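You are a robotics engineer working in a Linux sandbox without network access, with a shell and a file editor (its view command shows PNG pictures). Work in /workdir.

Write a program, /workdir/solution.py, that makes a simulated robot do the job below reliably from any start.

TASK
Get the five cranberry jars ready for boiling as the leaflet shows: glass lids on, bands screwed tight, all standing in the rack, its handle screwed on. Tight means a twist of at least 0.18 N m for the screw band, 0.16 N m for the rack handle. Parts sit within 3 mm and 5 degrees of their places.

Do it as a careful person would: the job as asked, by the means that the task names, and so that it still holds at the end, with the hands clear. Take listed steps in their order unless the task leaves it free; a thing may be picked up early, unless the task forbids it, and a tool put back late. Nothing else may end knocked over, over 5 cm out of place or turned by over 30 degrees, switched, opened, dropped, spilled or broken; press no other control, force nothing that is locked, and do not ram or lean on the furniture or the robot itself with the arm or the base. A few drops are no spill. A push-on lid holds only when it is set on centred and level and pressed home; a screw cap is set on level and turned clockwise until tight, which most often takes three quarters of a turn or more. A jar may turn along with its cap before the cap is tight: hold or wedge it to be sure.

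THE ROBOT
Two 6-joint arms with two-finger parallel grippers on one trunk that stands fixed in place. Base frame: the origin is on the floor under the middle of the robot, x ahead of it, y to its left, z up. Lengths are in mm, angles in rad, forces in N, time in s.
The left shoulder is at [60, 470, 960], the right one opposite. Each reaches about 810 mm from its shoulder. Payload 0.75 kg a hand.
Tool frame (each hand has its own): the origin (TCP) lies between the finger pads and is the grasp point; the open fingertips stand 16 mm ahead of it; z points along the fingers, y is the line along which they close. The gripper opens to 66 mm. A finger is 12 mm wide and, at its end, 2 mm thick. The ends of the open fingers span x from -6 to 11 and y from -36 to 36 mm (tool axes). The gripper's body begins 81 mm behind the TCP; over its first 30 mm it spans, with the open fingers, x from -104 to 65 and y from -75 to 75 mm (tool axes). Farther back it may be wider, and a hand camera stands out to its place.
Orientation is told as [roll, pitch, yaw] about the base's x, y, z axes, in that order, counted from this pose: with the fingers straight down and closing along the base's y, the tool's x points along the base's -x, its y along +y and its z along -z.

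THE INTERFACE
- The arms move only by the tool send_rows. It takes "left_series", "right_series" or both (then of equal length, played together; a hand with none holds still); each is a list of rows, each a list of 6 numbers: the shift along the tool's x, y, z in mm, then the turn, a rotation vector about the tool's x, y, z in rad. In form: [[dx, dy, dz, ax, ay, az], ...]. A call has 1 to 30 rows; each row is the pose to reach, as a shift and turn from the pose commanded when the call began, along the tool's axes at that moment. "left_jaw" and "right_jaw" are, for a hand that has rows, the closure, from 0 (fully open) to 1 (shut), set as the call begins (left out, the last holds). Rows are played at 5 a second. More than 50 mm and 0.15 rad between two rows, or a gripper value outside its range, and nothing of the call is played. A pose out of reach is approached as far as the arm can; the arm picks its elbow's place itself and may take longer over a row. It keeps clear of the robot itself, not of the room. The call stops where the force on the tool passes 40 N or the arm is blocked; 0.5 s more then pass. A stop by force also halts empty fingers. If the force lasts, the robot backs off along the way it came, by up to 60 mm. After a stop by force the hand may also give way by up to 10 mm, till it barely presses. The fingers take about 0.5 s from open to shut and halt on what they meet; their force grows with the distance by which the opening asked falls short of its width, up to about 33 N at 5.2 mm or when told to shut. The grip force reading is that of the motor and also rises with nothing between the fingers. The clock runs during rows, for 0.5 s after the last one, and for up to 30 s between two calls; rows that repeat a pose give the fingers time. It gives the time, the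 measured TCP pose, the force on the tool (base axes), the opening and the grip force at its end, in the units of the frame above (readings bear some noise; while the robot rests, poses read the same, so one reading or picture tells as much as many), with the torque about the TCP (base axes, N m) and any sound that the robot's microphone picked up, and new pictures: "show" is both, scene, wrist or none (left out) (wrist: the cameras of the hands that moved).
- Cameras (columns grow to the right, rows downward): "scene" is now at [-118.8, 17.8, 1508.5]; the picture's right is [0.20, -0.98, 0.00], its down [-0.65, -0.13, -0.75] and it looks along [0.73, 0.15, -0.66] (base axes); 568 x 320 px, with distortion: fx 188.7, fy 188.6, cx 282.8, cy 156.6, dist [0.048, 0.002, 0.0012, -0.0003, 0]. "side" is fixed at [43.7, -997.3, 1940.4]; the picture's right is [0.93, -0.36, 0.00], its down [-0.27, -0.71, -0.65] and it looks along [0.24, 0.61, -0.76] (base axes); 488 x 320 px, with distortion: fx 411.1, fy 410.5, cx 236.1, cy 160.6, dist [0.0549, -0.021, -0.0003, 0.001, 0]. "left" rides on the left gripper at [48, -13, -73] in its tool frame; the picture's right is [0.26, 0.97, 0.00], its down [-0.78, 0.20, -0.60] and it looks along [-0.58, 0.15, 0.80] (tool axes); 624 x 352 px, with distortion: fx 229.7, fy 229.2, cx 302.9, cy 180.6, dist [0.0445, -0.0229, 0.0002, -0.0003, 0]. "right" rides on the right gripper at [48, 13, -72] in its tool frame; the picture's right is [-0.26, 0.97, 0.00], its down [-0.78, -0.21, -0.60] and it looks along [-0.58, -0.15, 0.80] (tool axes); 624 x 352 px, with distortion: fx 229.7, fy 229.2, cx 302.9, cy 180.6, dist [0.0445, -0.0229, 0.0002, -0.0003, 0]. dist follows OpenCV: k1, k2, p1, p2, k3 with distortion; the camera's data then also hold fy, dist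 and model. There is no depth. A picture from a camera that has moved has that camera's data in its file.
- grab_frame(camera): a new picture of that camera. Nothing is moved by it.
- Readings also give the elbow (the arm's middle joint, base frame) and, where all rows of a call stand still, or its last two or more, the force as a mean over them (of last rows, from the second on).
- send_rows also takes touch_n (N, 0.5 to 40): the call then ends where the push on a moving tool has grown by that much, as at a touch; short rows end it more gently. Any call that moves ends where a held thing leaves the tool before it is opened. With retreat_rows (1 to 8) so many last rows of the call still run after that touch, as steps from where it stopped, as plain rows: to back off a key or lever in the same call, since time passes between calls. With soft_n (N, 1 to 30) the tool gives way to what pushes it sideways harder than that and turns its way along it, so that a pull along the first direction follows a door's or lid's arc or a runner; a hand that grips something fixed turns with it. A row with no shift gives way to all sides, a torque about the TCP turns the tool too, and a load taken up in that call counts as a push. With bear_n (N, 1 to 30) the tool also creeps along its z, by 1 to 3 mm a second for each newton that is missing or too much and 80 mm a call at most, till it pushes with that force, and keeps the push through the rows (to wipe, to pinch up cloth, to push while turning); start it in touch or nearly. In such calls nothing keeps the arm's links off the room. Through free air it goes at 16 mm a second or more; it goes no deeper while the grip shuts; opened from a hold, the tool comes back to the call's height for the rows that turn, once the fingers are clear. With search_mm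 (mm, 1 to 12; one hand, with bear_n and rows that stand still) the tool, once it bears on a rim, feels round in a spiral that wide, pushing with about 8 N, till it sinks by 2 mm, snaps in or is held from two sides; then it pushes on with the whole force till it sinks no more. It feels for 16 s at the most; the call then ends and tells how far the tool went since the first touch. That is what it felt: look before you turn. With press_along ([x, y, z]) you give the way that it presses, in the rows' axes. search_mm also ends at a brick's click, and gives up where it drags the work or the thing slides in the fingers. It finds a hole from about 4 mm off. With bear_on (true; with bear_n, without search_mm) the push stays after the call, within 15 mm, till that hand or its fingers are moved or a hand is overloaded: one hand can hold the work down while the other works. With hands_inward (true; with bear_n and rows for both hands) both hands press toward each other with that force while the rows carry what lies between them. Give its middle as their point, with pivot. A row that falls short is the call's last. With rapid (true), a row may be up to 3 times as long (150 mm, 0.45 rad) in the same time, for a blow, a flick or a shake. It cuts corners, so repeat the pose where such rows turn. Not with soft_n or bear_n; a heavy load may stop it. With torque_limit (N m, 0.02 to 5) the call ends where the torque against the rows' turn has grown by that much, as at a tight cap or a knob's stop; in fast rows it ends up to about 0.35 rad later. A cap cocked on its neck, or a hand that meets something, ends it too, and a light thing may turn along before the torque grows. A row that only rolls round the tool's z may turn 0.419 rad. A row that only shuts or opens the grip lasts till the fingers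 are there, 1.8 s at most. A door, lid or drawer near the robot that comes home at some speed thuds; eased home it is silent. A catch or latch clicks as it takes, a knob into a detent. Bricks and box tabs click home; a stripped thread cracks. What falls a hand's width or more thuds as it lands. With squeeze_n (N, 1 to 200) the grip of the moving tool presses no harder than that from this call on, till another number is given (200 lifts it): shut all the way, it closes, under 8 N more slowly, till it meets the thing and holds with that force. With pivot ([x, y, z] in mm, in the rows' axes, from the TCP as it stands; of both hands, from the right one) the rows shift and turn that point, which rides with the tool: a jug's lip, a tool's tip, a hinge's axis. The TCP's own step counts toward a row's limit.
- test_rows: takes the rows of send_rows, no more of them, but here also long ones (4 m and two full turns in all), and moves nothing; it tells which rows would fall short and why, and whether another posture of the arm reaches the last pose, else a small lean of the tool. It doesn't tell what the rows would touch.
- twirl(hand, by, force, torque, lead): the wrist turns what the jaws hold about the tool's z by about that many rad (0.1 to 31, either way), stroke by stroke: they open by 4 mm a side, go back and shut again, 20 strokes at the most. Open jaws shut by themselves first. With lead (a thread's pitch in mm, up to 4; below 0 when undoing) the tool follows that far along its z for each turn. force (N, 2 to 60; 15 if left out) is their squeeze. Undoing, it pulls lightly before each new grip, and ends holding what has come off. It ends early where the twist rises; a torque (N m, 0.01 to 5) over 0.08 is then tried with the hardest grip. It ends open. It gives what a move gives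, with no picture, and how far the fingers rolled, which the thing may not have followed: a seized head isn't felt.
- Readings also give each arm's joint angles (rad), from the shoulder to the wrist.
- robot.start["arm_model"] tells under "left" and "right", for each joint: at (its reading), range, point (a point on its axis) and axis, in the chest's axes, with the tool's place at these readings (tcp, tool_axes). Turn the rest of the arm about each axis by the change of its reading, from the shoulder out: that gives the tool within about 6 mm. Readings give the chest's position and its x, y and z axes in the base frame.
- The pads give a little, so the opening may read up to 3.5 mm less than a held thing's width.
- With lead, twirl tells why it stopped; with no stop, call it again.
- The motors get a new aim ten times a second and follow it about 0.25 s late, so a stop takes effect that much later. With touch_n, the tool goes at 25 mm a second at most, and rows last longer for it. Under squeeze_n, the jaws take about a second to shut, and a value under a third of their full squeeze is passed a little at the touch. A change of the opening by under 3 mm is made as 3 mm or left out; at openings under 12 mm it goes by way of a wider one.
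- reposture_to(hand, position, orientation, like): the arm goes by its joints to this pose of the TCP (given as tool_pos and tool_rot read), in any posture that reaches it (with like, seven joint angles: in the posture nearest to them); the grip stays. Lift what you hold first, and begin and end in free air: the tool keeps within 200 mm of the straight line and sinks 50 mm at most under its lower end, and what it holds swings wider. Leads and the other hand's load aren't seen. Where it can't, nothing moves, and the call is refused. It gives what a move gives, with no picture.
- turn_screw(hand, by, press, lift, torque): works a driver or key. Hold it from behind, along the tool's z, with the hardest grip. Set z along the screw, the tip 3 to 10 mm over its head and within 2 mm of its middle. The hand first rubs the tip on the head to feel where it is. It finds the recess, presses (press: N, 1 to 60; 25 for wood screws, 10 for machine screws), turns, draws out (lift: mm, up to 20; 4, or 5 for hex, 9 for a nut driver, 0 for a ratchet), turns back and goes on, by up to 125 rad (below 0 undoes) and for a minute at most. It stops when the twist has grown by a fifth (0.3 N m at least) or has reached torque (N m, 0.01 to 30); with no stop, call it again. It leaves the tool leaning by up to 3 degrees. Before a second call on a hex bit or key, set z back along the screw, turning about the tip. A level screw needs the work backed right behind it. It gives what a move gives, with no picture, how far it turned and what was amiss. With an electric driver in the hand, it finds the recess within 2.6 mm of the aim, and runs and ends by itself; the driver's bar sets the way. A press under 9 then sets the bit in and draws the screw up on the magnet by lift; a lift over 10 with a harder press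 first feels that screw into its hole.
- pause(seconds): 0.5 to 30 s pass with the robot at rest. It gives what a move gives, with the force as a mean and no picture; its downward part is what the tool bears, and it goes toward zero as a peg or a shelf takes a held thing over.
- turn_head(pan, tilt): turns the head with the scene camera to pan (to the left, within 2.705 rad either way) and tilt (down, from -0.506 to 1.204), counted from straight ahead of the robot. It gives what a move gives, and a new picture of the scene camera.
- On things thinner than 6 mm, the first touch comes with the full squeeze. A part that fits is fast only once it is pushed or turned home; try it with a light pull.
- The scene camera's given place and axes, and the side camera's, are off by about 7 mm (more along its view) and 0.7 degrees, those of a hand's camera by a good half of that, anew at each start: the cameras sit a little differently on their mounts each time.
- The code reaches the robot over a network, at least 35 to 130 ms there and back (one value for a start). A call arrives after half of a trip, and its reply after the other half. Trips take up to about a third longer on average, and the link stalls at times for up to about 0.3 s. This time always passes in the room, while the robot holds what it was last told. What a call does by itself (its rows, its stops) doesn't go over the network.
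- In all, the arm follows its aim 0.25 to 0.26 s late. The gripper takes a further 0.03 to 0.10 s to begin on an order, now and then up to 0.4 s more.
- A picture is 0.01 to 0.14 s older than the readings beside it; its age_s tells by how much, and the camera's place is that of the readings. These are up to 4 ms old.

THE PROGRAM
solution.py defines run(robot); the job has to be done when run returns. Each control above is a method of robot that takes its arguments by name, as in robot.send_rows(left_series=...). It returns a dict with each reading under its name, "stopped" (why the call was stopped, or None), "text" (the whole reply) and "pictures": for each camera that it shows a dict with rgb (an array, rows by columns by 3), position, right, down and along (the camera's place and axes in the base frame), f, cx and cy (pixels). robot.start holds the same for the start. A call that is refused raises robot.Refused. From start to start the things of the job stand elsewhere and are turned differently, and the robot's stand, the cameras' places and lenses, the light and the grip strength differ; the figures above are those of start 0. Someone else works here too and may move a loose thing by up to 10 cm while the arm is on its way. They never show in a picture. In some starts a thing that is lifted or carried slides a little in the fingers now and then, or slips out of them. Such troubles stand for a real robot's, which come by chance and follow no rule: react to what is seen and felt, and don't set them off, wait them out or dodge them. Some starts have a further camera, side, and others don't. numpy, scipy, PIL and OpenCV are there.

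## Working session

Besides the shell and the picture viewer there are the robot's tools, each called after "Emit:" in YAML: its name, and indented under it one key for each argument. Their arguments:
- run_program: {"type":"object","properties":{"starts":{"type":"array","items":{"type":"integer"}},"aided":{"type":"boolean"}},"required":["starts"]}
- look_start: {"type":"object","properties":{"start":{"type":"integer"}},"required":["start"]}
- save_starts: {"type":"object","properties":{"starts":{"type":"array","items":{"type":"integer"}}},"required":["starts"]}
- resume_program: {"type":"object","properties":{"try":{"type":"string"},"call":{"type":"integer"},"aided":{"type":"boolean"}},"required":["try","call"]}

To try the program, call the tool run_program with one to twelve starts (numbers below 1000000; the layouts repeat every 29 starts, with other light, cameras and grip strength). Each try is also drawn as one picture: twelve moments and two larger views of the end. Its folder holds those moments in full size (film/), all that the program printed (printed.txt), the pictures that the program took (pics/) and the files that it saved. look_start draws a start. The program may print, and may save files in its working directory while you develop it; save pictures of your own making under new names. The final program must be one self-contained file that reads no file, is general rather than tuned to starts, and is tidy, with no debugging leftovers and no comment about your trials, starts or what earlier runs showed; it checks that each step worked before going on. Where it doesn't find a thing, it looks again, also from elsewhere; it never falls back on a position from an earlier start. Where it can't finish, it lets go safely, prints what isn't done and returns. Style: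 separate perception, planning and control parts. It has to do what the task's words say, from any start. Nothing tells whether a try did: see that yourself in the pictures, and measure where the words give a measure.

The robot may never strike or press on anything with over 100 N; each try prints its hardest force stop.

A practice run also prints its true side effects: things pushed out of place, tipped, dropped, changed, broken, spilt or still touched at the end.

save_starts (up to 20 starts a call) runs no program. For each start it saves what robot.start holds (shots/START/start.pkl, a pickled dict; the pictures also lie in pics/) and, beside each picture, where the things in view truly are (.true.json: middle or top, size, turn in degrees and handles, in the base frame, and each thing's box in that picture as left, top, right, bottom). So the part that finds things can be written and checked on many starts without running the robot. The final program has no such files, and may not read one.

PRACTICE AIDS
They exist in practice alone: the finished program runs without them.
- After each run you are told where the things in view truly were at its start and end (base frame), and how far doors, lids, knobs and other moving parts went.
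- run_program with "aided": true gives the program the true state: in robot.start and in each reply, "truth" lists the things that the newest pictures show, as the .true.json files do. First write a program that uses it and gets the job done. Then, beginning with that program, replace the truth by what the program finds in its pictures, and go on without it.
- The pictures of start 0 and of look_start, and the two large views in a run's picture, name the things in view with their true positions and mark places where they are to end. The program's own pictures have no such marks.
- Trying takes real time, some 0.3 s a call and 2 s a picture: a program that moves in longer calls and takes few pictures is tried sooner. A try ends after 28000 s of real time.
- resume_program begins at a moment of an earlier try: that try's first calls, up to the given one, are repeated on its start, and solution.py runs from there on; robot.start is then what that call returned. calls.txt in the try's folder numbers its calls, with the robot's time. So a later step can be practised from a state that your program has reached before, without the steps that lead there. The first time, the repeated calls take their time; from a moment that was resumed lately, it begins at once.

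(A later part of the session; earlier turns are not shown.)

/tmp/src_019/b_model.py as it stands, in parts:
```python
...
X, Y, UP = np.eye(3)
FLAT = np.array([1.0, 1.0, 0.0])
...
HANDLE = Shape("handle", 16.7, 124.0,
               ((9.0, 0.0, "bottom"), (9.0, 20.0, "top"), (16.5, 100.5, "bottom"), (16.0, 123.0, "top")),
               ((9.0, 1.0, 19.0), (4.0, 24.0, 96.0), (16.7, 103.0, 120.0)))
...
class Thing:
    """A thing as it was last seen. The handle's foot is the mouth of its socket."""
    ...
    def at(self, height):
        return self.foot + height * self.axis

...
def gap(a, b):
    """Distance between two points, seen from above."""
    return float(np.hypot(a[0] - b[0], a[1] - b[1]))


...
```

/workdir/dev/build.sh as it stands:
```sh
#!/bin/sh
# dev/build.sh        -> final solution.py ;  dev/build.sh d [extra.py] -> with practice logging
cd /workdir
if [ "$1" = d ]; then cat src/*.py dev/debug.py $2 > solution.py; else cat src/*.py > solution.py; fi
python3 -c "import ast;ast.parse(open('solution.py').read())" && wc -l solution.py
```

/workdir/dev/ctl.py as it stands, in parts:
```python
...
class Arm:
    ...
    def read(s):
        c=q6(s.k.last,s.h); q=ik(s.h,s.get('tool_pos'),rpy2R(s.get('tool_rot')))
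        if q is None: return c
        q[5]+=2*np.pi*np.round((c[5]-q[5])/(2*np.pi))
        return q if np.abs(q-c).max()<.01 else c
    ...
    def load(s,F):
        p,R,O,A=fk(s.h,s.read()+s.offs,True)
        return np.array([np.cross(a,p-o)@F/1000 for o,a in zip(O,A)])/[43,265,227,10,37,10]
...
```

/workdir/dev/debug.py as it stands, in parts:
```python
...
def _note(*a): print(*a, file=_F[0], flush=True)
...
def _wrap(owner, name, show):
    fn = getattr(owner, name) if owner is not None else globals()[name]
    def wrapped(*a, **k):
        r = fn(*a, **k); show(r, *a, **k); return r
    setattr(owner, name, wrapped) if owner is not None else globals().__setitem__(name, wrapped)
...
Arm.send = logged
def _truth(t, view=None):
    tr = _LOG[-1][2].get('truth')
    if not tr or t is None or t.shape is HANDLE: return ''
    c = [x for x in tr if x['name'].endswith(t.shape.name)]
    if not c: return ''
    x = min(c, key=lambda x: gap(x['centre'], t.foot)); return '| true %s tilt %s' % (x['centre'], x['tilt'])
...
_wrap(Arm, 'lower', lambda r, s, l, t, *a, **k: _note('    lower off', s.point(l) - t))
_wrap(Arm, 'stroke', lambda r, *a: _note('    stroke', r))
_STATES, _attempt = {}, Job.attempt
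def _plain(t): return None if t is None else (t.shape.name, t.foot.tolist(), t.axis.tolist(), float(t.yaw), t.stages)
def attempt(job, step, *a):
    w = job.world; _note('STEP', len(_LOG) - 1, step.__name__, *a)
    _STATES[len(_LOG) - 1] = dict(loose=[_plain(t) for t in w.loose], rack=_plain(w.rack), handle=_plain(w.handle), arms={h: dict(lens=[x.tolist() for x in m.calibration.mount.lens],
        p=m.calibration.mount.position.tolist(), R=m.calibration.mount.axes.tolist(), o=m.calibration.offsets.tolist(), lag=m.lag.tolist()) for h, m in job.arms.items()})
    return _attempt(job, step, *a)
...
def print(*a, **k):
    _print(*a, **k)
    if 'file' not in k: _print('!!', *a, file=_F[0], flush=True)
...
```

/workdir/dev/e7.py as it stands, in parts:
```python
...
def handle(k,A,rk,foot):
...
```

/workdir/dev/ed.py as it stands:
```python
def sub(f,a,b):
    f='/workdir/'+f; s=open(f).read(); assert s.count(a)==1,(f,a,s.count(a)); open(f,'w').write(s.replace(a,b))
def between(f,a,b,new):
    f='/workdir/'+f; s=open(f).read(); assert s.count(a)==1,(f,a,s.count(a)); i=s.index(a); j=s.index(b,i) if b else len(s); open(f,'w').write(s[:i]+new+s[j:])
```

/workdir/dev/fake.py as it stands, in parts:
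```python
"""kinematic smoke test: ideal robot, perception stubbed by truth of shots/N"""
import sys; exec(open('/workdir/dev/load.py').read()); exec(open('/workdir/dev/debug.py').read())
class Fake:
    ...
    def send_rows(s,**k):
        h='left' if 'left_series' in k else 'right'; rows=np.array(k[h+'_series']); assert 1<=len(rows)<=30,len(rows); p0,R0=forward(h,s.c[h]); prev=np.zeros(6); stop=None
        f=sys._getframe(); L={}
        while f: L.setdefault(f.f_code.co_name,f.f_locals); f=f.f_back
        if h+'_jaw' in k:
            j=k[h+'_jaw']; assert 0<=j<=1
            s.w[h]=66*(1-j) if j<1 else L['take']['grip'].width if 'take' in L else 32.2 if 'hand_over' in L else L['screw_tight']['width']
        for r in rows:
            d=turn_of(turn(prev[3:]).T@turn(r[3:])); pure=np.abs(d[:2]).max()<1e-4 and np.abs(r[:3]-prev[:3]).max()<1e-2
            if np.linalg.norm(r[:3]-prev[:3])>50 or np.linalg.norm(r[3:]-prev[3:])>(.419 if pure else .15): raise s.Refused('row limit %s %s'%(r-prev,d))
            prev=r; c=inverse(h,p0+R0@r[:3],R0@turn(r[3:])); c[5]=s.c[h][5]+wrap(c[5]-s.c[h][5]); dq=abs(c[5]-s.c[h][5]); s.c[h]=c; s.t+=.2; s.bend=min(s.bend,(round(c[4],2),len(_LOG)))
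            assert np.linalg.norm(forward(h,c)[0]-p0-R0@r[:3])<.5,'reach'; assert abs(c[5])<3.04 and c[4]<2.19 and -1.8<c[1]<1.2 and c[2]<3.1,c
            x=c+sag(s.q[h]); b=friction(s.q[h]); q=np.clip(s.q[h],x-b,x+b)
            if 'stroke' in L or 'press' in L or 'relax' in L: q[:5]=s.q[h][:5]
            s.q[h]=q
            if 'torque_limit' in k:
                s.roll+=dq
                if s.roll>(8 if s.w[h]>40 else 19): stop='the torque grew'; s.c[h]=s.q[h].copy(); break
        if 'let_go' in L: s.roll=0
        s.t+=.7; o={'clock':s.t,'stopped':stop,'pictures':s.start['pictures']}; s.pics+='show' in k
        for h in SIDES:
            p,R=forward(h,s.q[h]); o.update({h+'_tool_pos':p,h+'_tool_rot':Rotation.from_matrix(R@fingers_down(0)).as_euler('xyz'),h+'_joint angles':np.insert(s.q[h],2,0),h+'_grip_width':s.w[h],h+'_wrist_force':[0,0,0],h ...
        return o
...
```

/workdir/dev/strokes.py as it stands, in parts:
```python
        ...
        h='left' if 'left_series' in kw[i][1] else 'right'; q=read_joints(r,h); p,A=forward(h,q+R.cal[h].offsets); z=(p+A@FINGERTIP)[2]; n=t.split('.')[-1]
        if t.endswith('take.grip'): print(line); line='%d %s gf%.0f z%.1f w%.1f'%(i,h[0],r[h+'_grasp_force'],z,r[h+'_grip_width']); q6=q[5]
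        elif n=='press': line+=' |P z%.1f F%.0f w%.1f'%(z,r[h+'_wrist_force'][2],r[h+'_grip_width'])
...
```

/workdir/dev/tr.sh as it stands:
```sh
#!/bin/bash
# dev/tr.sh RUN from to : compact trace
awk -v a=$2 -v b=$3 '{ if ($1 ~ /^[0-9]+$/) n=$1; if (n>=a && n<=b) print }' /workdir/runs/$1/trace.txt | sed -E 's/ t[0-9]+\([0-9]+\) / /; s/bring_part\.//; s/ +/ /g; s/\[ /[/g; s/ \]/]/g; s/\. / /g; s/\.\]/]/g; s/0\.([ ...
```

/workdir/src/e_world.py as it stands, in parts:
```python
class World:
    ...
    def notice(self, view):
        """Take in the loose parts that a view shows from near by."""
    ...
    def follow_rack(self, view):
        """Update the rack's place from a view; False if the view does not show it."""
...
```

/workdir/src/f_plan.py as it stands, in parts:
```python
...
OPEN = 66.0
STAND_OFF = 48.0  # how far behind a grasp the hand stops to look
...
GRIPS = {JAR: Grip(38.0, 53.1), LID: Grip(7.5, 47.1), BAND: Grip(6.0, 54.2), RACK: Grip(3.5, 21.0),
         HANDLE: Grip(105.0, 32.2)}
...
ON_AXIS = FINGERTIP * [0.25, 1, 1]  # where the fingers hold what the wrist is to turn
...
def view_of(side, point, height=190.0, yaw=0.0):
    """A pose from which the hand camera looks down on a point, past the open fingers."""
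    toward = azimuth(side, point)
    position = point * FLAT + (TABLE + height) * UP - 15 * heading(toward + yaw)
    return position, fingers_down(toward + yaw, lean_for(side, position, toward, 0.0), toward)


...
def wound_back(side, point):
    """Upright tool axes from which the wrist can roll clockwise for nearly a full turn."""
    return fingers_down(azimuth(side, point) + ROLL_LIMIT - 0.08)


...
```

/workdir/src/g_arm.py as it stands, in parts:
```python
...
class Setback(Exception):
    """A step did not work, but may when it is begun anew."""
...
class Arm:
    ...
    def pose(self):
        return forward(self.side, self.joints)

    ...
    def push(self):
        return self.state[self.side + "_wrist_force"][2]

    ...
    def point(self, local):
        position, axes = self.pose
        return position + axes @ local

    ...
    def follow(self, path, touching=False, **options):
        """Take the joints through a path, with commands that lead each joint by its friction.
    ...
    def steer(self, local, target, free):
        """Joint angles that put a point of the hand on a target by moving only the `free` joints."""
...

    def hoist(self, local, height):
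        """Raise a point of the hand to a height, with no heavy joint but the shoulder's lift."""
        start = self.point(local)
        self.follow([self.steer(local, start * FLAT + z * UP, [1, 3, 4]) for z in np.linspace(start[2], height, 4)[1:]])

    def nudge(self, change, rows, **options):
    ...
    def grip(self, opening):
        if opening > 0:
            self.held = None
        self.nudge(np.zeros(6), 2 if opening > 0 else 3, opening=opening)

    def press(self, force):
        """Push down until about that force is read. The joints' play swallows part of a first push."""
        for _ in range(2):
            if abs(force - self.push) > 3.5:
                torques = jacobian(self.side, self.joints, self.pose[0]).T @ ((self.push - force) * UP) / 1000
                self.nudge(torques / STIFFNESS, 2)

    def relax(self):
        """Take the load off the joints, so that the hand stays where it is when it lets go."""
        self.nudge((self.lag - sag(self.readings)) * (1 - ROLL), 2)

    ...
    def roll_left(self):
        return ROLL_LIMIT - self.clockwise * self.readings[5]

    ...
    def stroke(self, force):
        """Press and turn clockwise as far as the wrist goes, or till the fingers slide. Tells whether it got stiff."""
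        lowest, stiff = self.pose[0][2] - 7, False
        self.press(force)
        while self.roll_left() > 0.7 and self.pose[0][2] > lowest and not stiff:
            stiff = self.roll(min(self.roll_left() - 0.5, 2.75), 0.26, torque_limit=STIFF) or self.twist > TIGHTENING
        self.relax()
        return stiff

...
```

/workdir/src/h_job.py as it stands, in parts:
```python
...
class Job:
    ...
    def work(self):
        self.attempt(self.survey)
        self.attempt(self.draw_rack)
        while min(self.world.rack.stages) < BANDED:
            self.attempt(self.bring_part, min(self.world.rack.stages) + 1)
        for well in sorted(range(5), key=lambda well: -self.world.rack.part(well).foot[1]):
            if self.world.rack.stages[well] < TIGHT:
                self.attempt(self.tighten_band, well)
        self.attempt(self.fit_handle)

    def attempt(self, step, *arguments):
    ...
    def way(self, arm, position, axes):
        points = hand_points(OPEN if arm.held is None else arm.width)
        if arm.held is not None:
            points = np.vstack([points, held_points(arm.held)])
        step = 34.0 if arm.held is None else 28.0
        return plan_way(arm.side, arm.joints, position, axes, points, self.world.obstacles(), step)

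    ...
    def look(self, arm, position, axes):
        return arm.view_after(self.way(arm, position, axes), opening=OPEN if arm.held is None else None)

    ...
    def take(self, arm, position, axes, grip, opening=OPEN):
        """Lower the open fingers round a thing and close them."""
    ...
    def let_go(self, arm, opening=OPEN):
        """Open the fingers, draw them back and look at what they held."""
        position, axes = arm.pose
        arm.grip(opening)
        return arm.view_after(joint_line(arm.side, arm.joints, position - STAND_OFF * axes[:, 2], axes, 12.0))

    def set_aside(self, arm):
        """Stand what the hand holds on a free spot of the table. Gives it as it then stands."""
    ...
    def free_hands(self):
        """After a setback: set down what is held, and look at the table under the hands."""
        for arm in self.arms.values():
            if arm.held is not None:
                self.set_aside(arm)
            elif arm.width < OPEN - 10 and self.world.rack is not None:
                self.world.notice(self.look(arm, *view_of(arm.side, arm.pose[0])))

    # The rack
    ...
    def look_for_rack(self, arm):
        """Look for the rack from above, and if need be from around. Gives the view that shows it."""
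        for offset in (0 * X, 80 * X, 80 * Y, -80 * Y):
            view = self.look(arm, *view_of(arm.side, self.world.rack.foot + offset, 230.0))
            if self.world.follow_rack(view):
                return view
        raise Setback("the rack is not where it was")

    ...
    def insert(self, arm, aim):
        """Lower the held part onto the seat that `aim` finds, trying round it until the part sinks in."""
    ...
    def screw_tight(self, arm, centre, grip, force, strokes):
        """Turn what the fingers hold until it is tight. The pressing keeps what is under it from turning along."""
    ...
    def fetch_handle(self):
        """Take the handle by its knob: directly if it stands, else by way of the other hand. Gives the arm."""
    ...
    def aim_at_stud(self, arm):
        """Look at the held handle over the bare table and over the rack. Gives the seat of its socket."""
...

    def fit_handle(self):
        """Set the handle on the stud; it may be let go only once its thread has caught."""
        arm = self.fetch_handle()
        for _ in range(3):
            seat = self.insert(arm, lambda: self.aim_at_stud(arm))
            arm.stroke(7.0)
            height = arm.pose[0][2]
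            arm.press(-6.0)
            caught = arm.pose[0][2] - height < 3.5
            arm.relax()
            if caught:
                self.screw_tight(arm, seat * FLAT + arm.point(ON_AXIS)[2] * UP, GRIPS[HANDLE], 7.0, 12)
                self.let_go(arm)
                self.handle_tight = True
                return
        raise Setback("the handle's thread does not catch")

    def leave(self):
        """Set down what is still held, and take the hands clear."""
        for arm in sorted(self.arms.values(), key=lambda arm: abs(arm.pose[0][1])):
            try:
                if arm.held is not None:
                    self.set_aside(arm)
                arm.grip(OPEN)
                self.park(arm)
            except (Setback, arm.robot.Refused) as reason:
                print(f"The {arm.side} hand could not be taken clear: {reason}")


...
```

```bash
cd /workdir && python3 - <<'E'
exec(open('dev/ed.py').read())
sub('src/g_arm.py','''        self.press(force)
        while self.roll_left() > 0.7 and self.pose[0][2] > lowest and not stiff:
''','''        while self.roll_left() > 0.7 and self.pose[0][2] > lowest and not stiff:
            self.press(force)
''')
sub('src/g_arm.py','def hoist(self, local, height):','def hoist(self, local, height, touching=False):')
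sub('src/g_arm.py','''        self.follow([self.steer(local, start * FLAT + z * UP, [1, 3, 4]) for z in np.linspace(start[2], height, 4)[1:]])
''','''        heights = np.linspace(start[2], height, 4)[1:]
        self.follow([self.steer(local, start * FLAT + z * UP, [1, 3, 4]) for z in heights], touching)
''')
between('src/h_job.py','    def fit_handle','    def leave','''    def set_handle(self):
        """Set the handle on the stud. It is let go only once a light pull shows that its thread has caught."""
        arm = next((arm for arm in self.arms.values() if arm.held is not None), None) or self.fetch_handle()
        seat = self.insert(arm, lambda: self.aim_at_stud(arm))
        arm.stroke(7.0)
        height = arm.point(ON_AXIS)[2]
        arm.hoist(ON_AXIS, height + 8, touching=True)
        if arm.point(ON_AXIS)[2] > height + 3.5:
            raise Setback("the handle's thread has not caught")
        arm.relax()
        self.world.handle = Thing(HANDLE, seat)
        self.let_go(arm)
        return arm

    def tighten_handle(self, arm):
        world = self.world
        for _ in range(4):
            world.handle.foot = world.rack.foot * FLAT + world.handle.foot[2] * UP
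            centre, axes = world.handle.at(GRIPS[HANDLE].height), wound_back(arm.side, world.rack.foot)
            if not world.follow_rack(self.look(arm, centre + STAND_OFF * UP - axes @ ON_AXIS, axes)):
                self.look_for_rack(arm)
            if gap(world.rack.foot, centre) < 4:
                break
        self.take(arm, centre - axes @ ON_AXIS, axes, GRIPS[HANDLE])
        self.screw_tight(arm, centre, GRIPS[HANDLE], 7.0, 12)
        self.let_go(arm)
        self.handle_tight = True

''')
sub('src/h_job.py','        self.attempt(self.fit_handle)\n','        self.attempt(self.tighten_handle, self.attempt(self.set_handle))\n')
sub('src/h_job.py','''        """After a setback: set down what is held, and look at the table under the hands."""
        for arm in self.arms.values():
            if arm.held is not None:
                self.set_aside(arm)
            elif arm.width < OPEN - 10 and self.world.rack is not None:
                self.world.notice(self.look(arm, *view_of(arm.side, arm.pose[0])))
''','''        """After a setback: set down what is held, bar the upright handle, and look at the table under the hands."""
        for arm in self.arms.values():
            if arm.held is None and arm.width < OPEN - 10 and self.world.rack is not None:
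                arm.grip(OPEN)
                self.world.notice(self.look(arm, *view_of(arm.side, arm.pose[0])))
            elif arm.held is not None and not (arm.held.shape is HANDLE and arm.held.axis[2] < -0.5):
                self.set_aside(arm)
''')
sub('dev/debug.py',"_wrap(Arm, 'stroke', lambda r, *a: _note('    stroke', r))","_wrap(Arm, 'stroke', lambda r, *a: _note('    stroke', r))\n_wrap(Arm, 'wrench', lambda r, *a: _note('    wrench', r))")
sub('dev/debug.py',"_note('STEP', len(_LOG) - 1, step.__name__, *a)","_note('STEP', len(_LOG) - 1, step.__name__, *[getattr(x, 'side', x) for x in a])")
sub('dev/debug.py',"def _truth(t, view=None):\n","def _truth(t, view=None):\n")
sub('dev/fake.py',"else L['screw_tight']['width']","else L['regrip']['grip'].width")
sub('dev/fake.py',"if 'stroke' in L or 'press' in L or 'relax' in L: q[:5]","if 'stroke' in L or 'press' in L or 'relax' in L or ('hoist' in L and 'insert' not in L and 'set_handle' in L): q[:5]")
sub('dev/fake.py',"if 'let_go' in L: s.roll=0","if 'let_go' in L and 'set_handle' not in L: s.roll=0")
sub('dev/fake.py',"h+'_wrist_torque':[0,0,0]}","h+'_wrist_torque':[0,0,.4*('wrench' in L and 'roll' in L and 'torque_limit' not in k)]}")
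E
timeout 500 python3 dev/fake.py 1 2 12 22 0 7; dev/tr.sh ../../tmp 0 0 2>/dev/null; tail -60 /tmp/fake_trace.txt | cut -c1-150
```

```text
1 bbbbbjjjjjlllllr Done: five closed jars stand in the rack, and its handle is on.
   sim 815 s, calls 414, pics 80, cpu 5.5 bend (np.float64(0.56), 86) min clr (12, 0.0) max lean 0.5
2 bbbbbjjjjjlllllr Done: five closed jars stand in the rack, and its handle is on.
   sim 773 s, calls 397, pics 77, cpu 5.0 bend (np.float64(0.61), 88) min clr (12, 0.0) max lean 0.36
12 bbbbbjjjjjlllllr Done: five closed jars stand in the rack, and its handle is on.
   sim 816 s, calls 415, pics 81, cpu 5.4 bend (np.float64(0.43), 101) min clr (10, 0.0) max lean 0.7
22 bbbbbjjjjjlllllr Done: five closed jars stand in the rack, and its handle is on.
   sim 788 s, calls 401, pics 77, cpu 5.3 bend (np.float64(0.58), 154) min clr (12, 0.0) max lean 0.26
0 bbbbbjjjjjlllllr Done: five closed jars stand in the rack, and its handle is on.
   sim 814 s, calls 414, pics 80, cpu 5.2 bend (np.float64(0.59), 115) min clr (12, 0.0) max lean 0.5
7 bbbbbjjjjjlllllr Done: five closed jars stand in the rack, and its handle is on.
   sim 772 s, calls 397, pics 77, cpu 5.1 bend (np.float64(0.61), 97) min clr (12, 0.0) max lean 0.36
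    stroke False
346 l t688(31) set_handle.hoist n3 tip [304.8   3.4 864.5] z(-0.004 0.005) q6 -2.45 F [0 0 0] Tz 0.0 w 32.2  
347 l t689(31) set_handle.relax n2 tip [304.8   3.4 864.5] z(-0.004 0.005) q6 -2.45 F [0 0 0] Tz 0.0 w 32.2  
348 l t690(31) set_handle.let_go.grip n2 tip [304.8   3.4 864.5] z(-0.004 0.005) q6 -2.45 F [0 0 0] Tz 0.0 w 66.0  
349 l t692(31) set_handle.let_go n6 tip [304.9   3.1 912.4] z(-0.004 0.005) q6 -2.45 F [0 0 0] Tz 0.0 w 66.0 PIC 
STEP 349 tighten_handle left
350 l t697(31) tighten_handle.look n20 tip [301.3   8.7 912.1] z(-0.003 0.003) q6 -0.48 F [0 0 0] Tz 0.0 w 66.0  
351 l t701(31) tighten_handle.look n20 tip [297.7   4.1 911.4] z(-0.002 0.002) q6 1.49 F [0 0 0] Tz 0.0 w 66.0  
352 l t705(31) tighten_handle.look n15 tip [301.7   2.4 911.5] z(-0.001 0.000) q6 2.87 F [0 0 0] Tz 0.0 w 66.0 PIC 
    rack True rack [301.   5. 745.] ax(0.000 0.000) m0.90 yaw-0.0 
353 l t707(31) tighten_handle.take.move n5 tip [301.8   2.2 868.6] z(-0.000 -0.000) q6 2.87 F [0 0 0] Tz 0.0 w 66.0  
354 l t708(31) tighten_handle.take.lower n5 tip [301.7   2.2 863.5] z(-0.003 0.005) q6 2.87 F [0 0 0] Tz 0.0 w 66.0  
    lower off [ 0.1  0.1 -0. ]
355 l t710(31) tighten_handle.take.grip n3 tip [301.7   2.2 863.5] z(-0.003 0.005) q6 2.87 F [0 0 0] Tz 0.0 w 32.2  
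356 l t711(31) tighten_handle.screw_tight.stroke.press n2 tip [301.7   2.2 863.5] z(-0.003 0.005) q6 2.87 F [0 0 0] Tz 0.0 w 32.2  
357 l t712(31) tighten_handle.screw_tight.stroke.press n2 tip [301.7   2.2 863.5] z(-0.003 0.005) q6 2.87 F [0 0 0] Tz 0.0 w 32.2  
358 l t715(31) tighten_handle.screw_tight.stroke.roll n11 tip [298.8   9.1 863.5] z(-0.003 0.005) q6 0.13 F [0 0 0] Tz 0.0 w 32.2  
359 l t716(31) tighten_handle.screw_tight.stroke.press n2 tip [298.8   9.1 863.5] z(-0.003 0.005) q6 0.13 F [0 0 0] Tz 0.0 w 32.2  
360 l t717(31) tighten_handle.screw_tight.stroke.press n2 tip [298.8   9.1 863.5] z(-0.003 0.005) q6 0.13 F [0 0 0] Tz 0.0 w 32.2  
361 l t720(31) tighten_handle.screw_tight.stroke.roll n10 tip [304.5   4.5 863.5] z(-0.003 0.005) q6 -2.45 F [0 0 0] Tz 0.0 w 32.2  
362 l t721(31) tighten_handle.screw_tight.stroke.relax n2 tip [304.5   4.5 863.5] z(-0.003 0.005) q6 -2.45 F [0 0 0] Tz 0.0 w 32.2  
    stroke False
363 l t722(31) tighten_handle.screw_tight.regrip.grip n2 tip [304.5   4.5 863.5] z(-0.003 0.005) q6 -2.45 F [0 0 0] Tz 0.0 w 56.2  
364 l t724(31) tighten_handle.screw_tight.regrip.wind_back.roll n7 tip [298.5   8.9 863.5] z(-0.003 0.005) q6 0.22 F [0 0 0] Tz 0.0 w 56.2  
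365 l t726(31) tighten_handle.screw_tight.regrip.wind_back.roll n7 tip [301.9   2.3 863.5] z(-0.003 0.005) q6 2.90 F [0 0 0] Tz 0.0 w 56.2  
366 l t727(31) tighten_handle.screw_tight.regrip.grip n3 tip [301.9   2.3 863.5] z(-0.003 0.005) q6 2.90 F [0 0 0] Tz 0.0 w 32.2  
367 l t729(31) tighten_handle.screw_tight.stroke.press n2 tip [301.9   2.3 863.5] z(-0.003 0.005) q6 2.90 F [0 0 0] Tz 0.0 w 32.2  
368 l t730(31) tighten_handle.screw_tight.stroke.press n2 tip [301.9   2.3 863.5] z(-0.003 0.005) q6 2.90 F [0 0 0] Tz 0.0 w 32.2  
369 l t733(31) tighten_handle.screw_tight.stroke.roll n11 tip [298.7   9.  863.5] z(-0.003 0.005) q6 0.16 F [0 0 0] Tz 0.0 w 32.2  
370 l t734(31) tighten_handle.screw_tight.stroke.press n2 tip [298.7   9.  863.5] z(-0.003 0.005) q6 0.16 F [0 0 0] Tz 0.0 w 32.2  
371 l t735(31) tighten_handle.screw_tight.stroke.press n2 tip [298.7   9.  863.5] z(-0.003 0.005) q6 0.16 F [0 0 0] Tz 0.0 w 32.2  
372 l t738(31) tighten_handle.screw_tight.stroke.roll n11 tip [304.5   4.5 863.5] z(-0.003 0.005) q6 -2.45 F [0 0 0] Tz 0.0 w 32.2  
373 l t739(31) tighten_handle.screw_tight.stroke.relax n2 tip [304.5   4.5 863.5] z(-0.003 0.005) q6 -2.45 F [0 0 0] Tz 0.0 w 32.2  
    stroke False
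374 l t740(31) tighten_handle.screw_tight.regrip.grip n2 tip [304.5   4.5 863.5] z(-0.003 0.005) q6 -2.45 F [0 0 0] Tz 0.0 w 56.2  
375 l t742(31) tighten_handle.screw_tight.regrip.wind_back.roll n7 tip [298.5   8.9 863.5] z(-0.003 0.005) q6 0.22 F [0 0 0] Tz 0.0 w 56.2  
376 l t744(31) tighten_handle.screw_tight.regrip.wind_back.roll n7 tip [301.9   2.3 863.5] z(-0.003 0.005) q6 2.90 F [0 0 0] Tz 0.0 w 56.2  
377 l t745(31) tighten_handle.screw_tight.regrip.grip n3 tip [301.9   2.3 863.5] z(-0.003 0.005) q6 2.90 F [0 0 0] Tz 0.0 w 32.2  
378 l t746(31) tighten_handle.screw_tight.stroke.press n2 tip [301.9   2.3 863.5] z(-0.003 0.005) q6 2.90 F [0 0 0] Tz 0.0 w 32.2  
379 l t748(31) tighten_handle.screw_tight.stroke.press n2 tip [301.9   2.3 863.5] z(-0.003 0.005) q6 2.90 F [0 0 0] Tz 0.0 w 32.2  
380 l t750(31) tighten_handle.screw_tight.stroke.roll n11 tip [298.7   9.  863.5] z(-0.003 0.005) q6 0.16 F [0 0 0] Tz 0.0 w 32.2  
381 l t752(31) tighten_handle.screw_tight.stroke.press n2 tip [298.7   9.  863.5] z(-0.003 0.005) q6 0.16 F [0 0 0] Tz 0.0 w 32.2  
382 l t753(31) tighten_handle.screw_tight.stroke.press n2 tip [298.7   9.  863.5] z(-0.003 0.005) q6 0.16 F [0 0 0] Tz 0.0 w 32.2  
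383 l t754(31) tighten_handle.screw_tight.stroke.roll n11 tip [299.5   9.5 863.5] z(-0.003 0.005) q6 -0.08 F [0 0 0] Tz 0.0 w 32.2  STOP the torque gr
384 l t755(31) tighten_handle.screw_tight.stroke.relax n2 tip [299.5   9.5 863.5] z(-0.003 0.005) q6 -0.08 F [0 0 0] Tz 0.0 w 32.2  
    stroke True
385 l t756(31) tighten_handle.screw_tight.wrench.press n2 tip [299.5   9.5 863.5] z(-0.003 0.005) q6 -0.08 F [0 0 0] Tz 0.0 w 32.2  
386 l t757(31) tighten_handle.screw_tight.wrench.press n2 tip [299.5   9.5 863.5] z(-0.003 0.005) q6 -0.08 F [0 0 0] Tz 0.0 w 32.2  
387 l t758(31) tighten_handle.screw_tight.wrench.roll n14 tip [295.7  17.2 843.6] z(-0.025 0.047) q6 -0.12 F [0 0 0] Tz 0.0 w 32.2  STOP the torque gr
388 l t759(31) tighten_handle.screw_tight.wrench.press n2 tip [295.7  17.2 843.6] z(-0.025 0.047) q6 -0.12 F [0 0 0] Tz 0.0 w 32.2  
389 l t760(31) tighten_handle.screw_tight.wrench.press n2 tip [295.7  17.2 843.6] z(-0.025 0.047) q6 -0.12 F [0 0 0] Tz 0.0 w 32.2  
390 l t761(31) tighten_handle.screw_tight.wrench.roll n3 tip [289.9  28.6 813.9] z(-0.055 0.105) q6 -0.16 F [0 0 0] Tz 0.4 w 32.2  
391 l t762(31) tighten_handle.screw_tight.wrench.relax n2 tip [289.9  28.6 813.9] z(-0.055 0.105) q6 -0.16 F [0 0 0] Tz 0.0 w 32.2  
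    wrench True
392 l t763(31) tighten_handle.let_go.grip n2 tip [289.9  28.6 813.9] z(-0.055 0.105) q6 -0.16 F [0 0 0] Tz 0.0 w 66.0  
393 l t765(31) tighten_handle.let_go n5 tip [291.8  24.9 856.9] z(-0.060 0.115) q6 -0.16 F [0 0 0] Tz 0.0 w 66.0 PIC 
394 l t766(32) leave.grip n2 tip [291.8  24.9 856.9] z(-0.060 0.115) q6 -0.16 F [0 0 0] Tz 0.0 w 66.0  
395 l t771(32) leave.park n21 tip [ 286.1  440.5 1004.3] z(-0.003 0.003) q6 0.00 F [0 0 0] Tz 0.0 w 66.0  
396 r t772(32) leave.grip n2 tip [ 286.2 -440.5 1004.5] z(-0.002 -0.003) q6 0.00 F [0 0 0] Tz 0.0 w 66.0  
!! Done: five closed jars stand in the rack, and its handle is on.
```

```bash
cd /workdir && python3 - <<'E'
exec(open('dev/ed.py').read())
sub('src/g_arm.py','''        """Push down until about that force is read. The joints' play swallows part of a first push."""
        for _ in range(2):
            if abs(force - self.push) > 3.5:
''','''        """Push down until about that force is read, or the hand gives way. The joints' play swallows part of a first push."""
        lowest = self.pose[0][2] - 4
        for _ in range(2):
            if abs(force - self.push) > 3.5 and self.pose[0][2] > lowest:
''')
import pickle,glob
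for f in sorted(glob.glob('runs/01[379]*/log.pkl')):
    L=pickle.load(open(f,'rb')); print(f,[max([e[-1].get(h+'_grasp_force',0) for e in L if isinstance(e[-1],dict)]) for h in('left','right')])
E
dev/build.sh d; df -h /workdir | tail -1; du -sh runs
```

```text
runs/013_start1/log.pkl [33.6, 33.5]
runs/013_start2/log.pkl [25.7, 0.2]
runs/013_start22/log.pkl [33.5, 33.6]
runs/013_start3/log.pkl [33.6, 33.6]
runs/017_start1/log.pkl [33.7, 34.0]
runs/017_start2/log.pkl [25.7, 25.5]
runs/017_start22/log.pkl [33.8, 33.6]
runs/017_start3/log.pkl [33.8, 33.6]
runs/019_start1/log.pkl [33.1, 0.1]
runs/019_start12/log.pkl [23.7, 0.2]
runs/019_start2/log.pkl [25.6, 25.7]
runs/019_start22/log.pkl [33.5, 0.2]
1778 solution.py
/dev/vda        252G  3.7G   78G   5% /
1.9G	runs
```

Emit:
run_program:
  starts: [1,12,22,3]

```text
start 1: the program ran to its end; ended at 903 s after 487 calls; force stops 0; side effects: none; picture: runs/020_start1/film.png
truly, at the start (base frame, mm): preserving rack middle [572.0, 94.0, 756.0], turned -94.0 degrees; cranberry jar middle [623.0, 375.0, 785.0], turned -90.0 degrees; glass sealing lid middle [623.0, -89.0, 757.0], turned -90.0 degrees; cranberry jar middle [623.0, 289.0, 785.0], turned -90.0 degrees; glass sealing lid middle [646.0, -251.0, 757.0], turned 96.0 degrees; cranberry jar middle [535.0, 461.0, 785.0], turned -90.0 degrees; glass sealing lid middle [552.0, -249.0, 757.0], turned -126.0 degrees; cranberry jar middle [535.0, 375.0, 785.0], turned -90.0 degrees; glass sealing lid middle [535.0, -89.0, 757.0], turned -90.0 degrees; cranberry jar middle [535.0, 289.0, 785.0], turned -90.0 degrees; glass sealing lid middle [637.0, -173.0, 757.0], turned -180.0 degrees; screw band middle [447.0, 375.0, 761.0], turned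 -90.0 degrees; screw band middle [455.0, 282.0, 761.0], turned -138.0 degrees; screw band middle [447.0, -89.0, 761.0], turned -90.0 degrees; screw band middle [447.0, -175.0, 761.0], turned -90.0 degrees; screw band middle [447.0, -261.0, 761.0], turned -90.0 degrees
truly, at the end (base frame, mm): preserving rack middle [315.0, 14.0, 756.0], turned -88.0 degrees; cranberry jar middle [385.0, 17.0, 783.0], turned 34.0 degrees; glass sealing lid middle [337.0, -53.0, 817.0], turned 137.0 degrees; cranberry jar middle [338.0, -53.0, 783.0], turned 150.0 degrees; glass sealing lid middle [333.0, 83.0, 817.0], turned -40.0 degrees; cranberry jar middle [333.0, 83.0, 783.0], turned 53.0 degrees; glass sealing lid middle [255.0, 56.0, 817.0], turned -119.0 degrees; cranberry jar middle [255.0, 55.0, 783.0], turned -158.0 degrees; glass sealing lid middle [260.0, -31.0, 817.0], turned -70.0 degrees; cranberry jar middle [259.0, -30.0, 783.0], turned -130.0 degrees; glass sealing lid middle [385.0, 17.0, 817.0], turned -31.0 degrees; screw band middle [333.0, 83.0, 816.0], turned -51.0 degrees; screw band middle [255.0, 55.0, 816.0], turned 49.0 degrees; screw band middle [259.0, -30.0, 816.0], turned -172.0 degrees; screw band middle [338.0, -53.0, 816.0], turned 97.0 degrees; screw band middle [385.0, 17.0, 816.0], turned 27.0 degrees
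Once more, as the rack did not follow the hand
Once more, as the jar slipped out of the fingers
Once more, as the jar is not where it was
Once more, as the band is not seen to have gone down its thread
Done: five closed jars stand in the rack, and its handle is on.

start 12: the program ran to its end; ended at 1130 s after 581 calls; force stops 0; side effects: none; picture: runs/020_start12/film.png
truly, at the start (base frame, mm): preserving rack middle [568.0, 127.0, 756.0], turned -90.0 degrees; cranberry jar middle [612.0, 422.0, 785.0], turned 65.0 degrees; glass sealing lid middle [623.0, -39.0, 757.0], turned -90.0 degrees; cranberry jar middle [623.0, 339.0, 785.0], turned -90.0 degrees; glass sealing lid middle [639.0, -142.0, 757.0], turned -90.0 degrees; cranberry jar middle [535.0, 511.0, 785.0], turned -90.0 degrees; glass sealing lid middle [623.0, -211.0, 757.0], turned -90.0 degrees; cranberry jar middle [535.0, 425.0, 785.0], turned -90.0 degrees; glass sealing lid middle [535.0, -39.0, 757.0], turned -90.0 degrees; cranberry jar middle [535.0, 339.0, 785.0], turned -90.0 degrees; glass sealing lid middle [535.0, -125.0, 757.0], turned -90.0 degrees; screw band middle [449.0, 486.0, 761.0], turned 162.0 degrees; screw band middle [454.0, 377.0, 761.0], turned 129.0 degrees; screw band middle [447.0, -39.0, 761.0], turned -90.0 degrees; screw band middle [447.0, -125.0, 761.0], turned -90.0 degrees; screw band middle [533.0, -214.0, 761.0], turned -59.0 degrees
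truly, at the end (base frame, mm): preserving rack middle [311.0, 11.0, 756.0], turned -87.0 degrees; cranberry jar middle [382.0, 14.0, 783.0], turned -155.0 degrees; glass sealing lid middle [326.0, 79.0, 817.0], turned 132.0 degrees; cranberry jar middle [337.0, -57.0, 783.0], turned -170.0 degrees; glass sealing lid middle [249.0, 49.0, 817.0], turned 116.0 degrees; cranberry jar middle [327.0, 79.0, 783.0], turned 40.0 degrees; glass sealing lid middle [381.0, 13.0, 817.0], turned 85.0 degrees; cranberry jar middle [250.0, 50.0, 783.0], turned 58.0 degrees; glass sealing lid middle [257.0, -35.0, 817.0], turned -13.0 degrees; cranberry jar middle [256.0, -35.0, 783.0], turned -13.0 degrees; glass sealing lid middle [337.0, -57.0, 817.0], turned -110.0 degrees; screw band middle [382.0, 14.0, 816.0], turned -146.0 degrees; screw band middle [327.0, 79.0, 816.0], turned 150.0 degrees; screw band middle [256.0, -35.0, 816.0], turned -50.0 degrees; screw band middle [337.0, -57.0, 816.0], turned 148.0 degrees; screw band middle [250.0, 50.0, 816.0], turned 109.0 degrees
Once more, as the jar slipped out of the fingers
Once more, as the lid is not where it was
Once more, as the lid slipped out of the fingers
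Once more, as the lid slipped out of the fingers
Once more, as the lid does not sink in
Once more, as the lid slipped out of the fingers
Done: five closed jars stand in the rack, and its handle is on.

start 22: the program ran to its end; ended at 1163 s after 563 calls; force stops 0; side effects: none; picture: runs/020_start22/film.png
truly, at the start (base frame, mm): preserving rack middle [508.0, -6.0, 756.0], turned 5.0 degrees; cranberry jar middle [612.0, 267.0, 785.0], turned -84.0 degrees; glass sealing lid middle [601.0, -203.0, 757.0], turned 102.0 degrees; cranberry jar middle [623.0, 189.0, 785.0], turned -90.0 degrees; glass sealing lid middle [623.0, -275.0, 757.0], turned -90.0 degrees; cranberry jar middle [535.0, 361.0, 785.0], turned -90.0 degrees; glass sealing lid middle [600.0, -353.0, 757.0], turned 92.0 degrees; cranberry jar middle [535.0, 275.0, 785.0], turned -90.0 degrees; glass sealing lid middle [535.0, -189.0, 757.0], turned -90.0 degrees; cranberry jar middle [535.0, 189.0, 785.0], turned -90.0 degrees; glass sealing lid middle [535.0, -275.0, 757.0], turned -90.0 degrees; screw band middle [330.0, 283.0, 755.0], turned 92.0 degrees; screw band middle [447.0, 189.0, 761.0], turned -90.0 degrees; screw band middle [435.0, -197.0, 761.0], turned -14.0 degrees; screw band middle [447.0, -275.0, 761.0], turned -90.0 degrees; screw band middle [469.0, -354.0, 761.0], turned -88.0 degrees
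truly, at the end (base frame, mm): preserving rack middle [306.0, 4.0, 756.0], turned -25.0 degrees; cranberry jar middle [376.0, -4.0, 783.0], turned 25.0 degrees; glass sealing lid middle [318.0, -65.0, 817.0], turned -3.0 degrees; cranberry jar middle [253.0, 53.0, 783.0], turned -153.0 degrees; glass sealing lid middle [376.0, -5.0, 817.0], turned 124.0 degrees; cranberry jar middle [336.0, 70.0, 783.0], turned 53.0 degrees; glass sealing lid middle [335.0, 70.0, 817.0], turned -43.0 degrees; cranberry jar middle [318.0, -66.0, 783.0], turned 113.0 degrees; glass sealing lid middle [242.0, -30.0, 817.0], turned 125.0 degrees; cranberry jar middle [243.0, -30.0, 783.0], turned 48.0 degrees; glass sealing lid middle [253.0, 53.0, 817.0], turned -72.0 degrees; screw band middle [336.0, 70.0, 816.0], turned 148.0 degrees; screw band middle [253.0, 53.0, 816.0], turned 99.0 degrees; screw band middle [243.0, -30.0, 816.0], turned 89.0 degrees; screw band middle [318.0, -66.0, 816.0], turned 80.0 degrees; screw band middle [376.0, -4.0, 816.0], turned 27.0 degrees
Once more, as the jar slipped out of the fingers
Once more, as the lid slipped out of the fingers
Once more, as the band is not where it was
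Once more, as the band is not where it was
Once more, as the handle is not where it was
Once more, as the handle is not where it was
Once more, as the handle is not where it was
Once more, as the handle is not where it was
Once more, as the handle is not where it was
Done: five closed jars stand in the rack, and its handle is on.

start 3: the program ran to its end; ended at 132 s after 63 calls; force stops 1, the hardest at 40 N; side effects: pj rack is still touched; picture: runs/020_start3/film.png
truly, at the start (base frame, mm): preserving rack middle [564.0, 114.0, 756.0], turned -89.0 degrees; cranberry jar middle [623.0, 375.0, 785.0], turned -90.0 degrees; glass sealing lid middle [623.0, -89.0, 757.0], turned -90.0 degrees; cranberry jar middle [624.0, 302.0, 785.0], turned -177.0 degrees; glass sealing lid middle [646.0, -163.0, 757.0], turned 32.0 degrees; cranberry jar middle [458.0, 423.0, 785.0], turned 169.0 degrees; glass sealing lid middle [604.0, -269.0, 757.0], turned 81.0 degrees; cranberry jar middle [535.0, 375.0, 785.0], turned -90.0 degrees; glass sealing lid middle [535.0, -89.0, 757.0], turned -90.0 degrees; cranberry jar middle [535.0, 289.0, 785.0], turned -90.0 degrees; glass sealing lid middle [528.0, -225.0, 757.0], turned 72.0 degrees; screw band middle [281.0, 377.0, 755.0], turned -80.0 degrees; screw band middle [447.0, 289.0, 761.0], turned -90.0 degrees; screw band middle [447.0, -89.0, 761.0], turned -90.0 degrees; screw band middle [447.0, -175.0, 761.0], turned -90.0 degrees; screw band middle [447.0, -261.0, 761.0], turned -90.0 degrees
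truly, at the end (base frame, mm): preserving rack middle [294.0, -7.0, 901.0], turned -77.0 degrees; cranberry jar middle [623.0, 375.0, 785.0], turned -90.0 degrees; glass sealing lid middle [623.0, -89.0, 757.0], turned -90.0 degrees; cranberry jar middle [624.0, 302.0, 785.0], turned -177.0 degrees; glass sealing lid middle [646.0, -163.0, 757.0], turned 32.0 degrees; cranberry jar middle [458.0, 423.0, 785.0], turned 169.0 degrees; glass sealing lid middle [604.0, -269.0, 757.0], turned 81.0 degrees; cranberry jar middle [535.0, 375.0, 785.0], turned -90.0 degrees; glass sealing lid middle [535.0, -89.0, 757.0], turned -90.0 degrees; cranberry jar middle [535.0, 289.0, 785.0], turned -90.0 degrees; glass sealing lid middle [528.0, -225.0, 757.0], turned 72.0 degrees; screw band middle [281.0, 377.0, 755.0], turned -80.0 degrees; screw band middle [447.0, 289.0, 761.0], turned -90.0 degrees; screw band middle [447.0, -89.0, 761.0], turned -90.0 degrees; screw band middle [447.0, -175.0, 761.0], turned -90.0 degrees; screw band middle [447.0, -261.0, 761.0], turned -90.0 degrees
Once more, as the rack did not follow the hand
Once more, as the rack is not where it was
Once more, as the rack is not where it was
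Once more, as the rack is not where it was
Once more, as the rack is not where it was
Once more, as the rack is not where it was
Once more, as the rack is not where it was
Stopping, as the rack is not where it was
Not done: 5 jars to stand in the rack, 5 lids to put on, 5 bands to put on, 5 bands to screw tight, 1 handle to screw on
```

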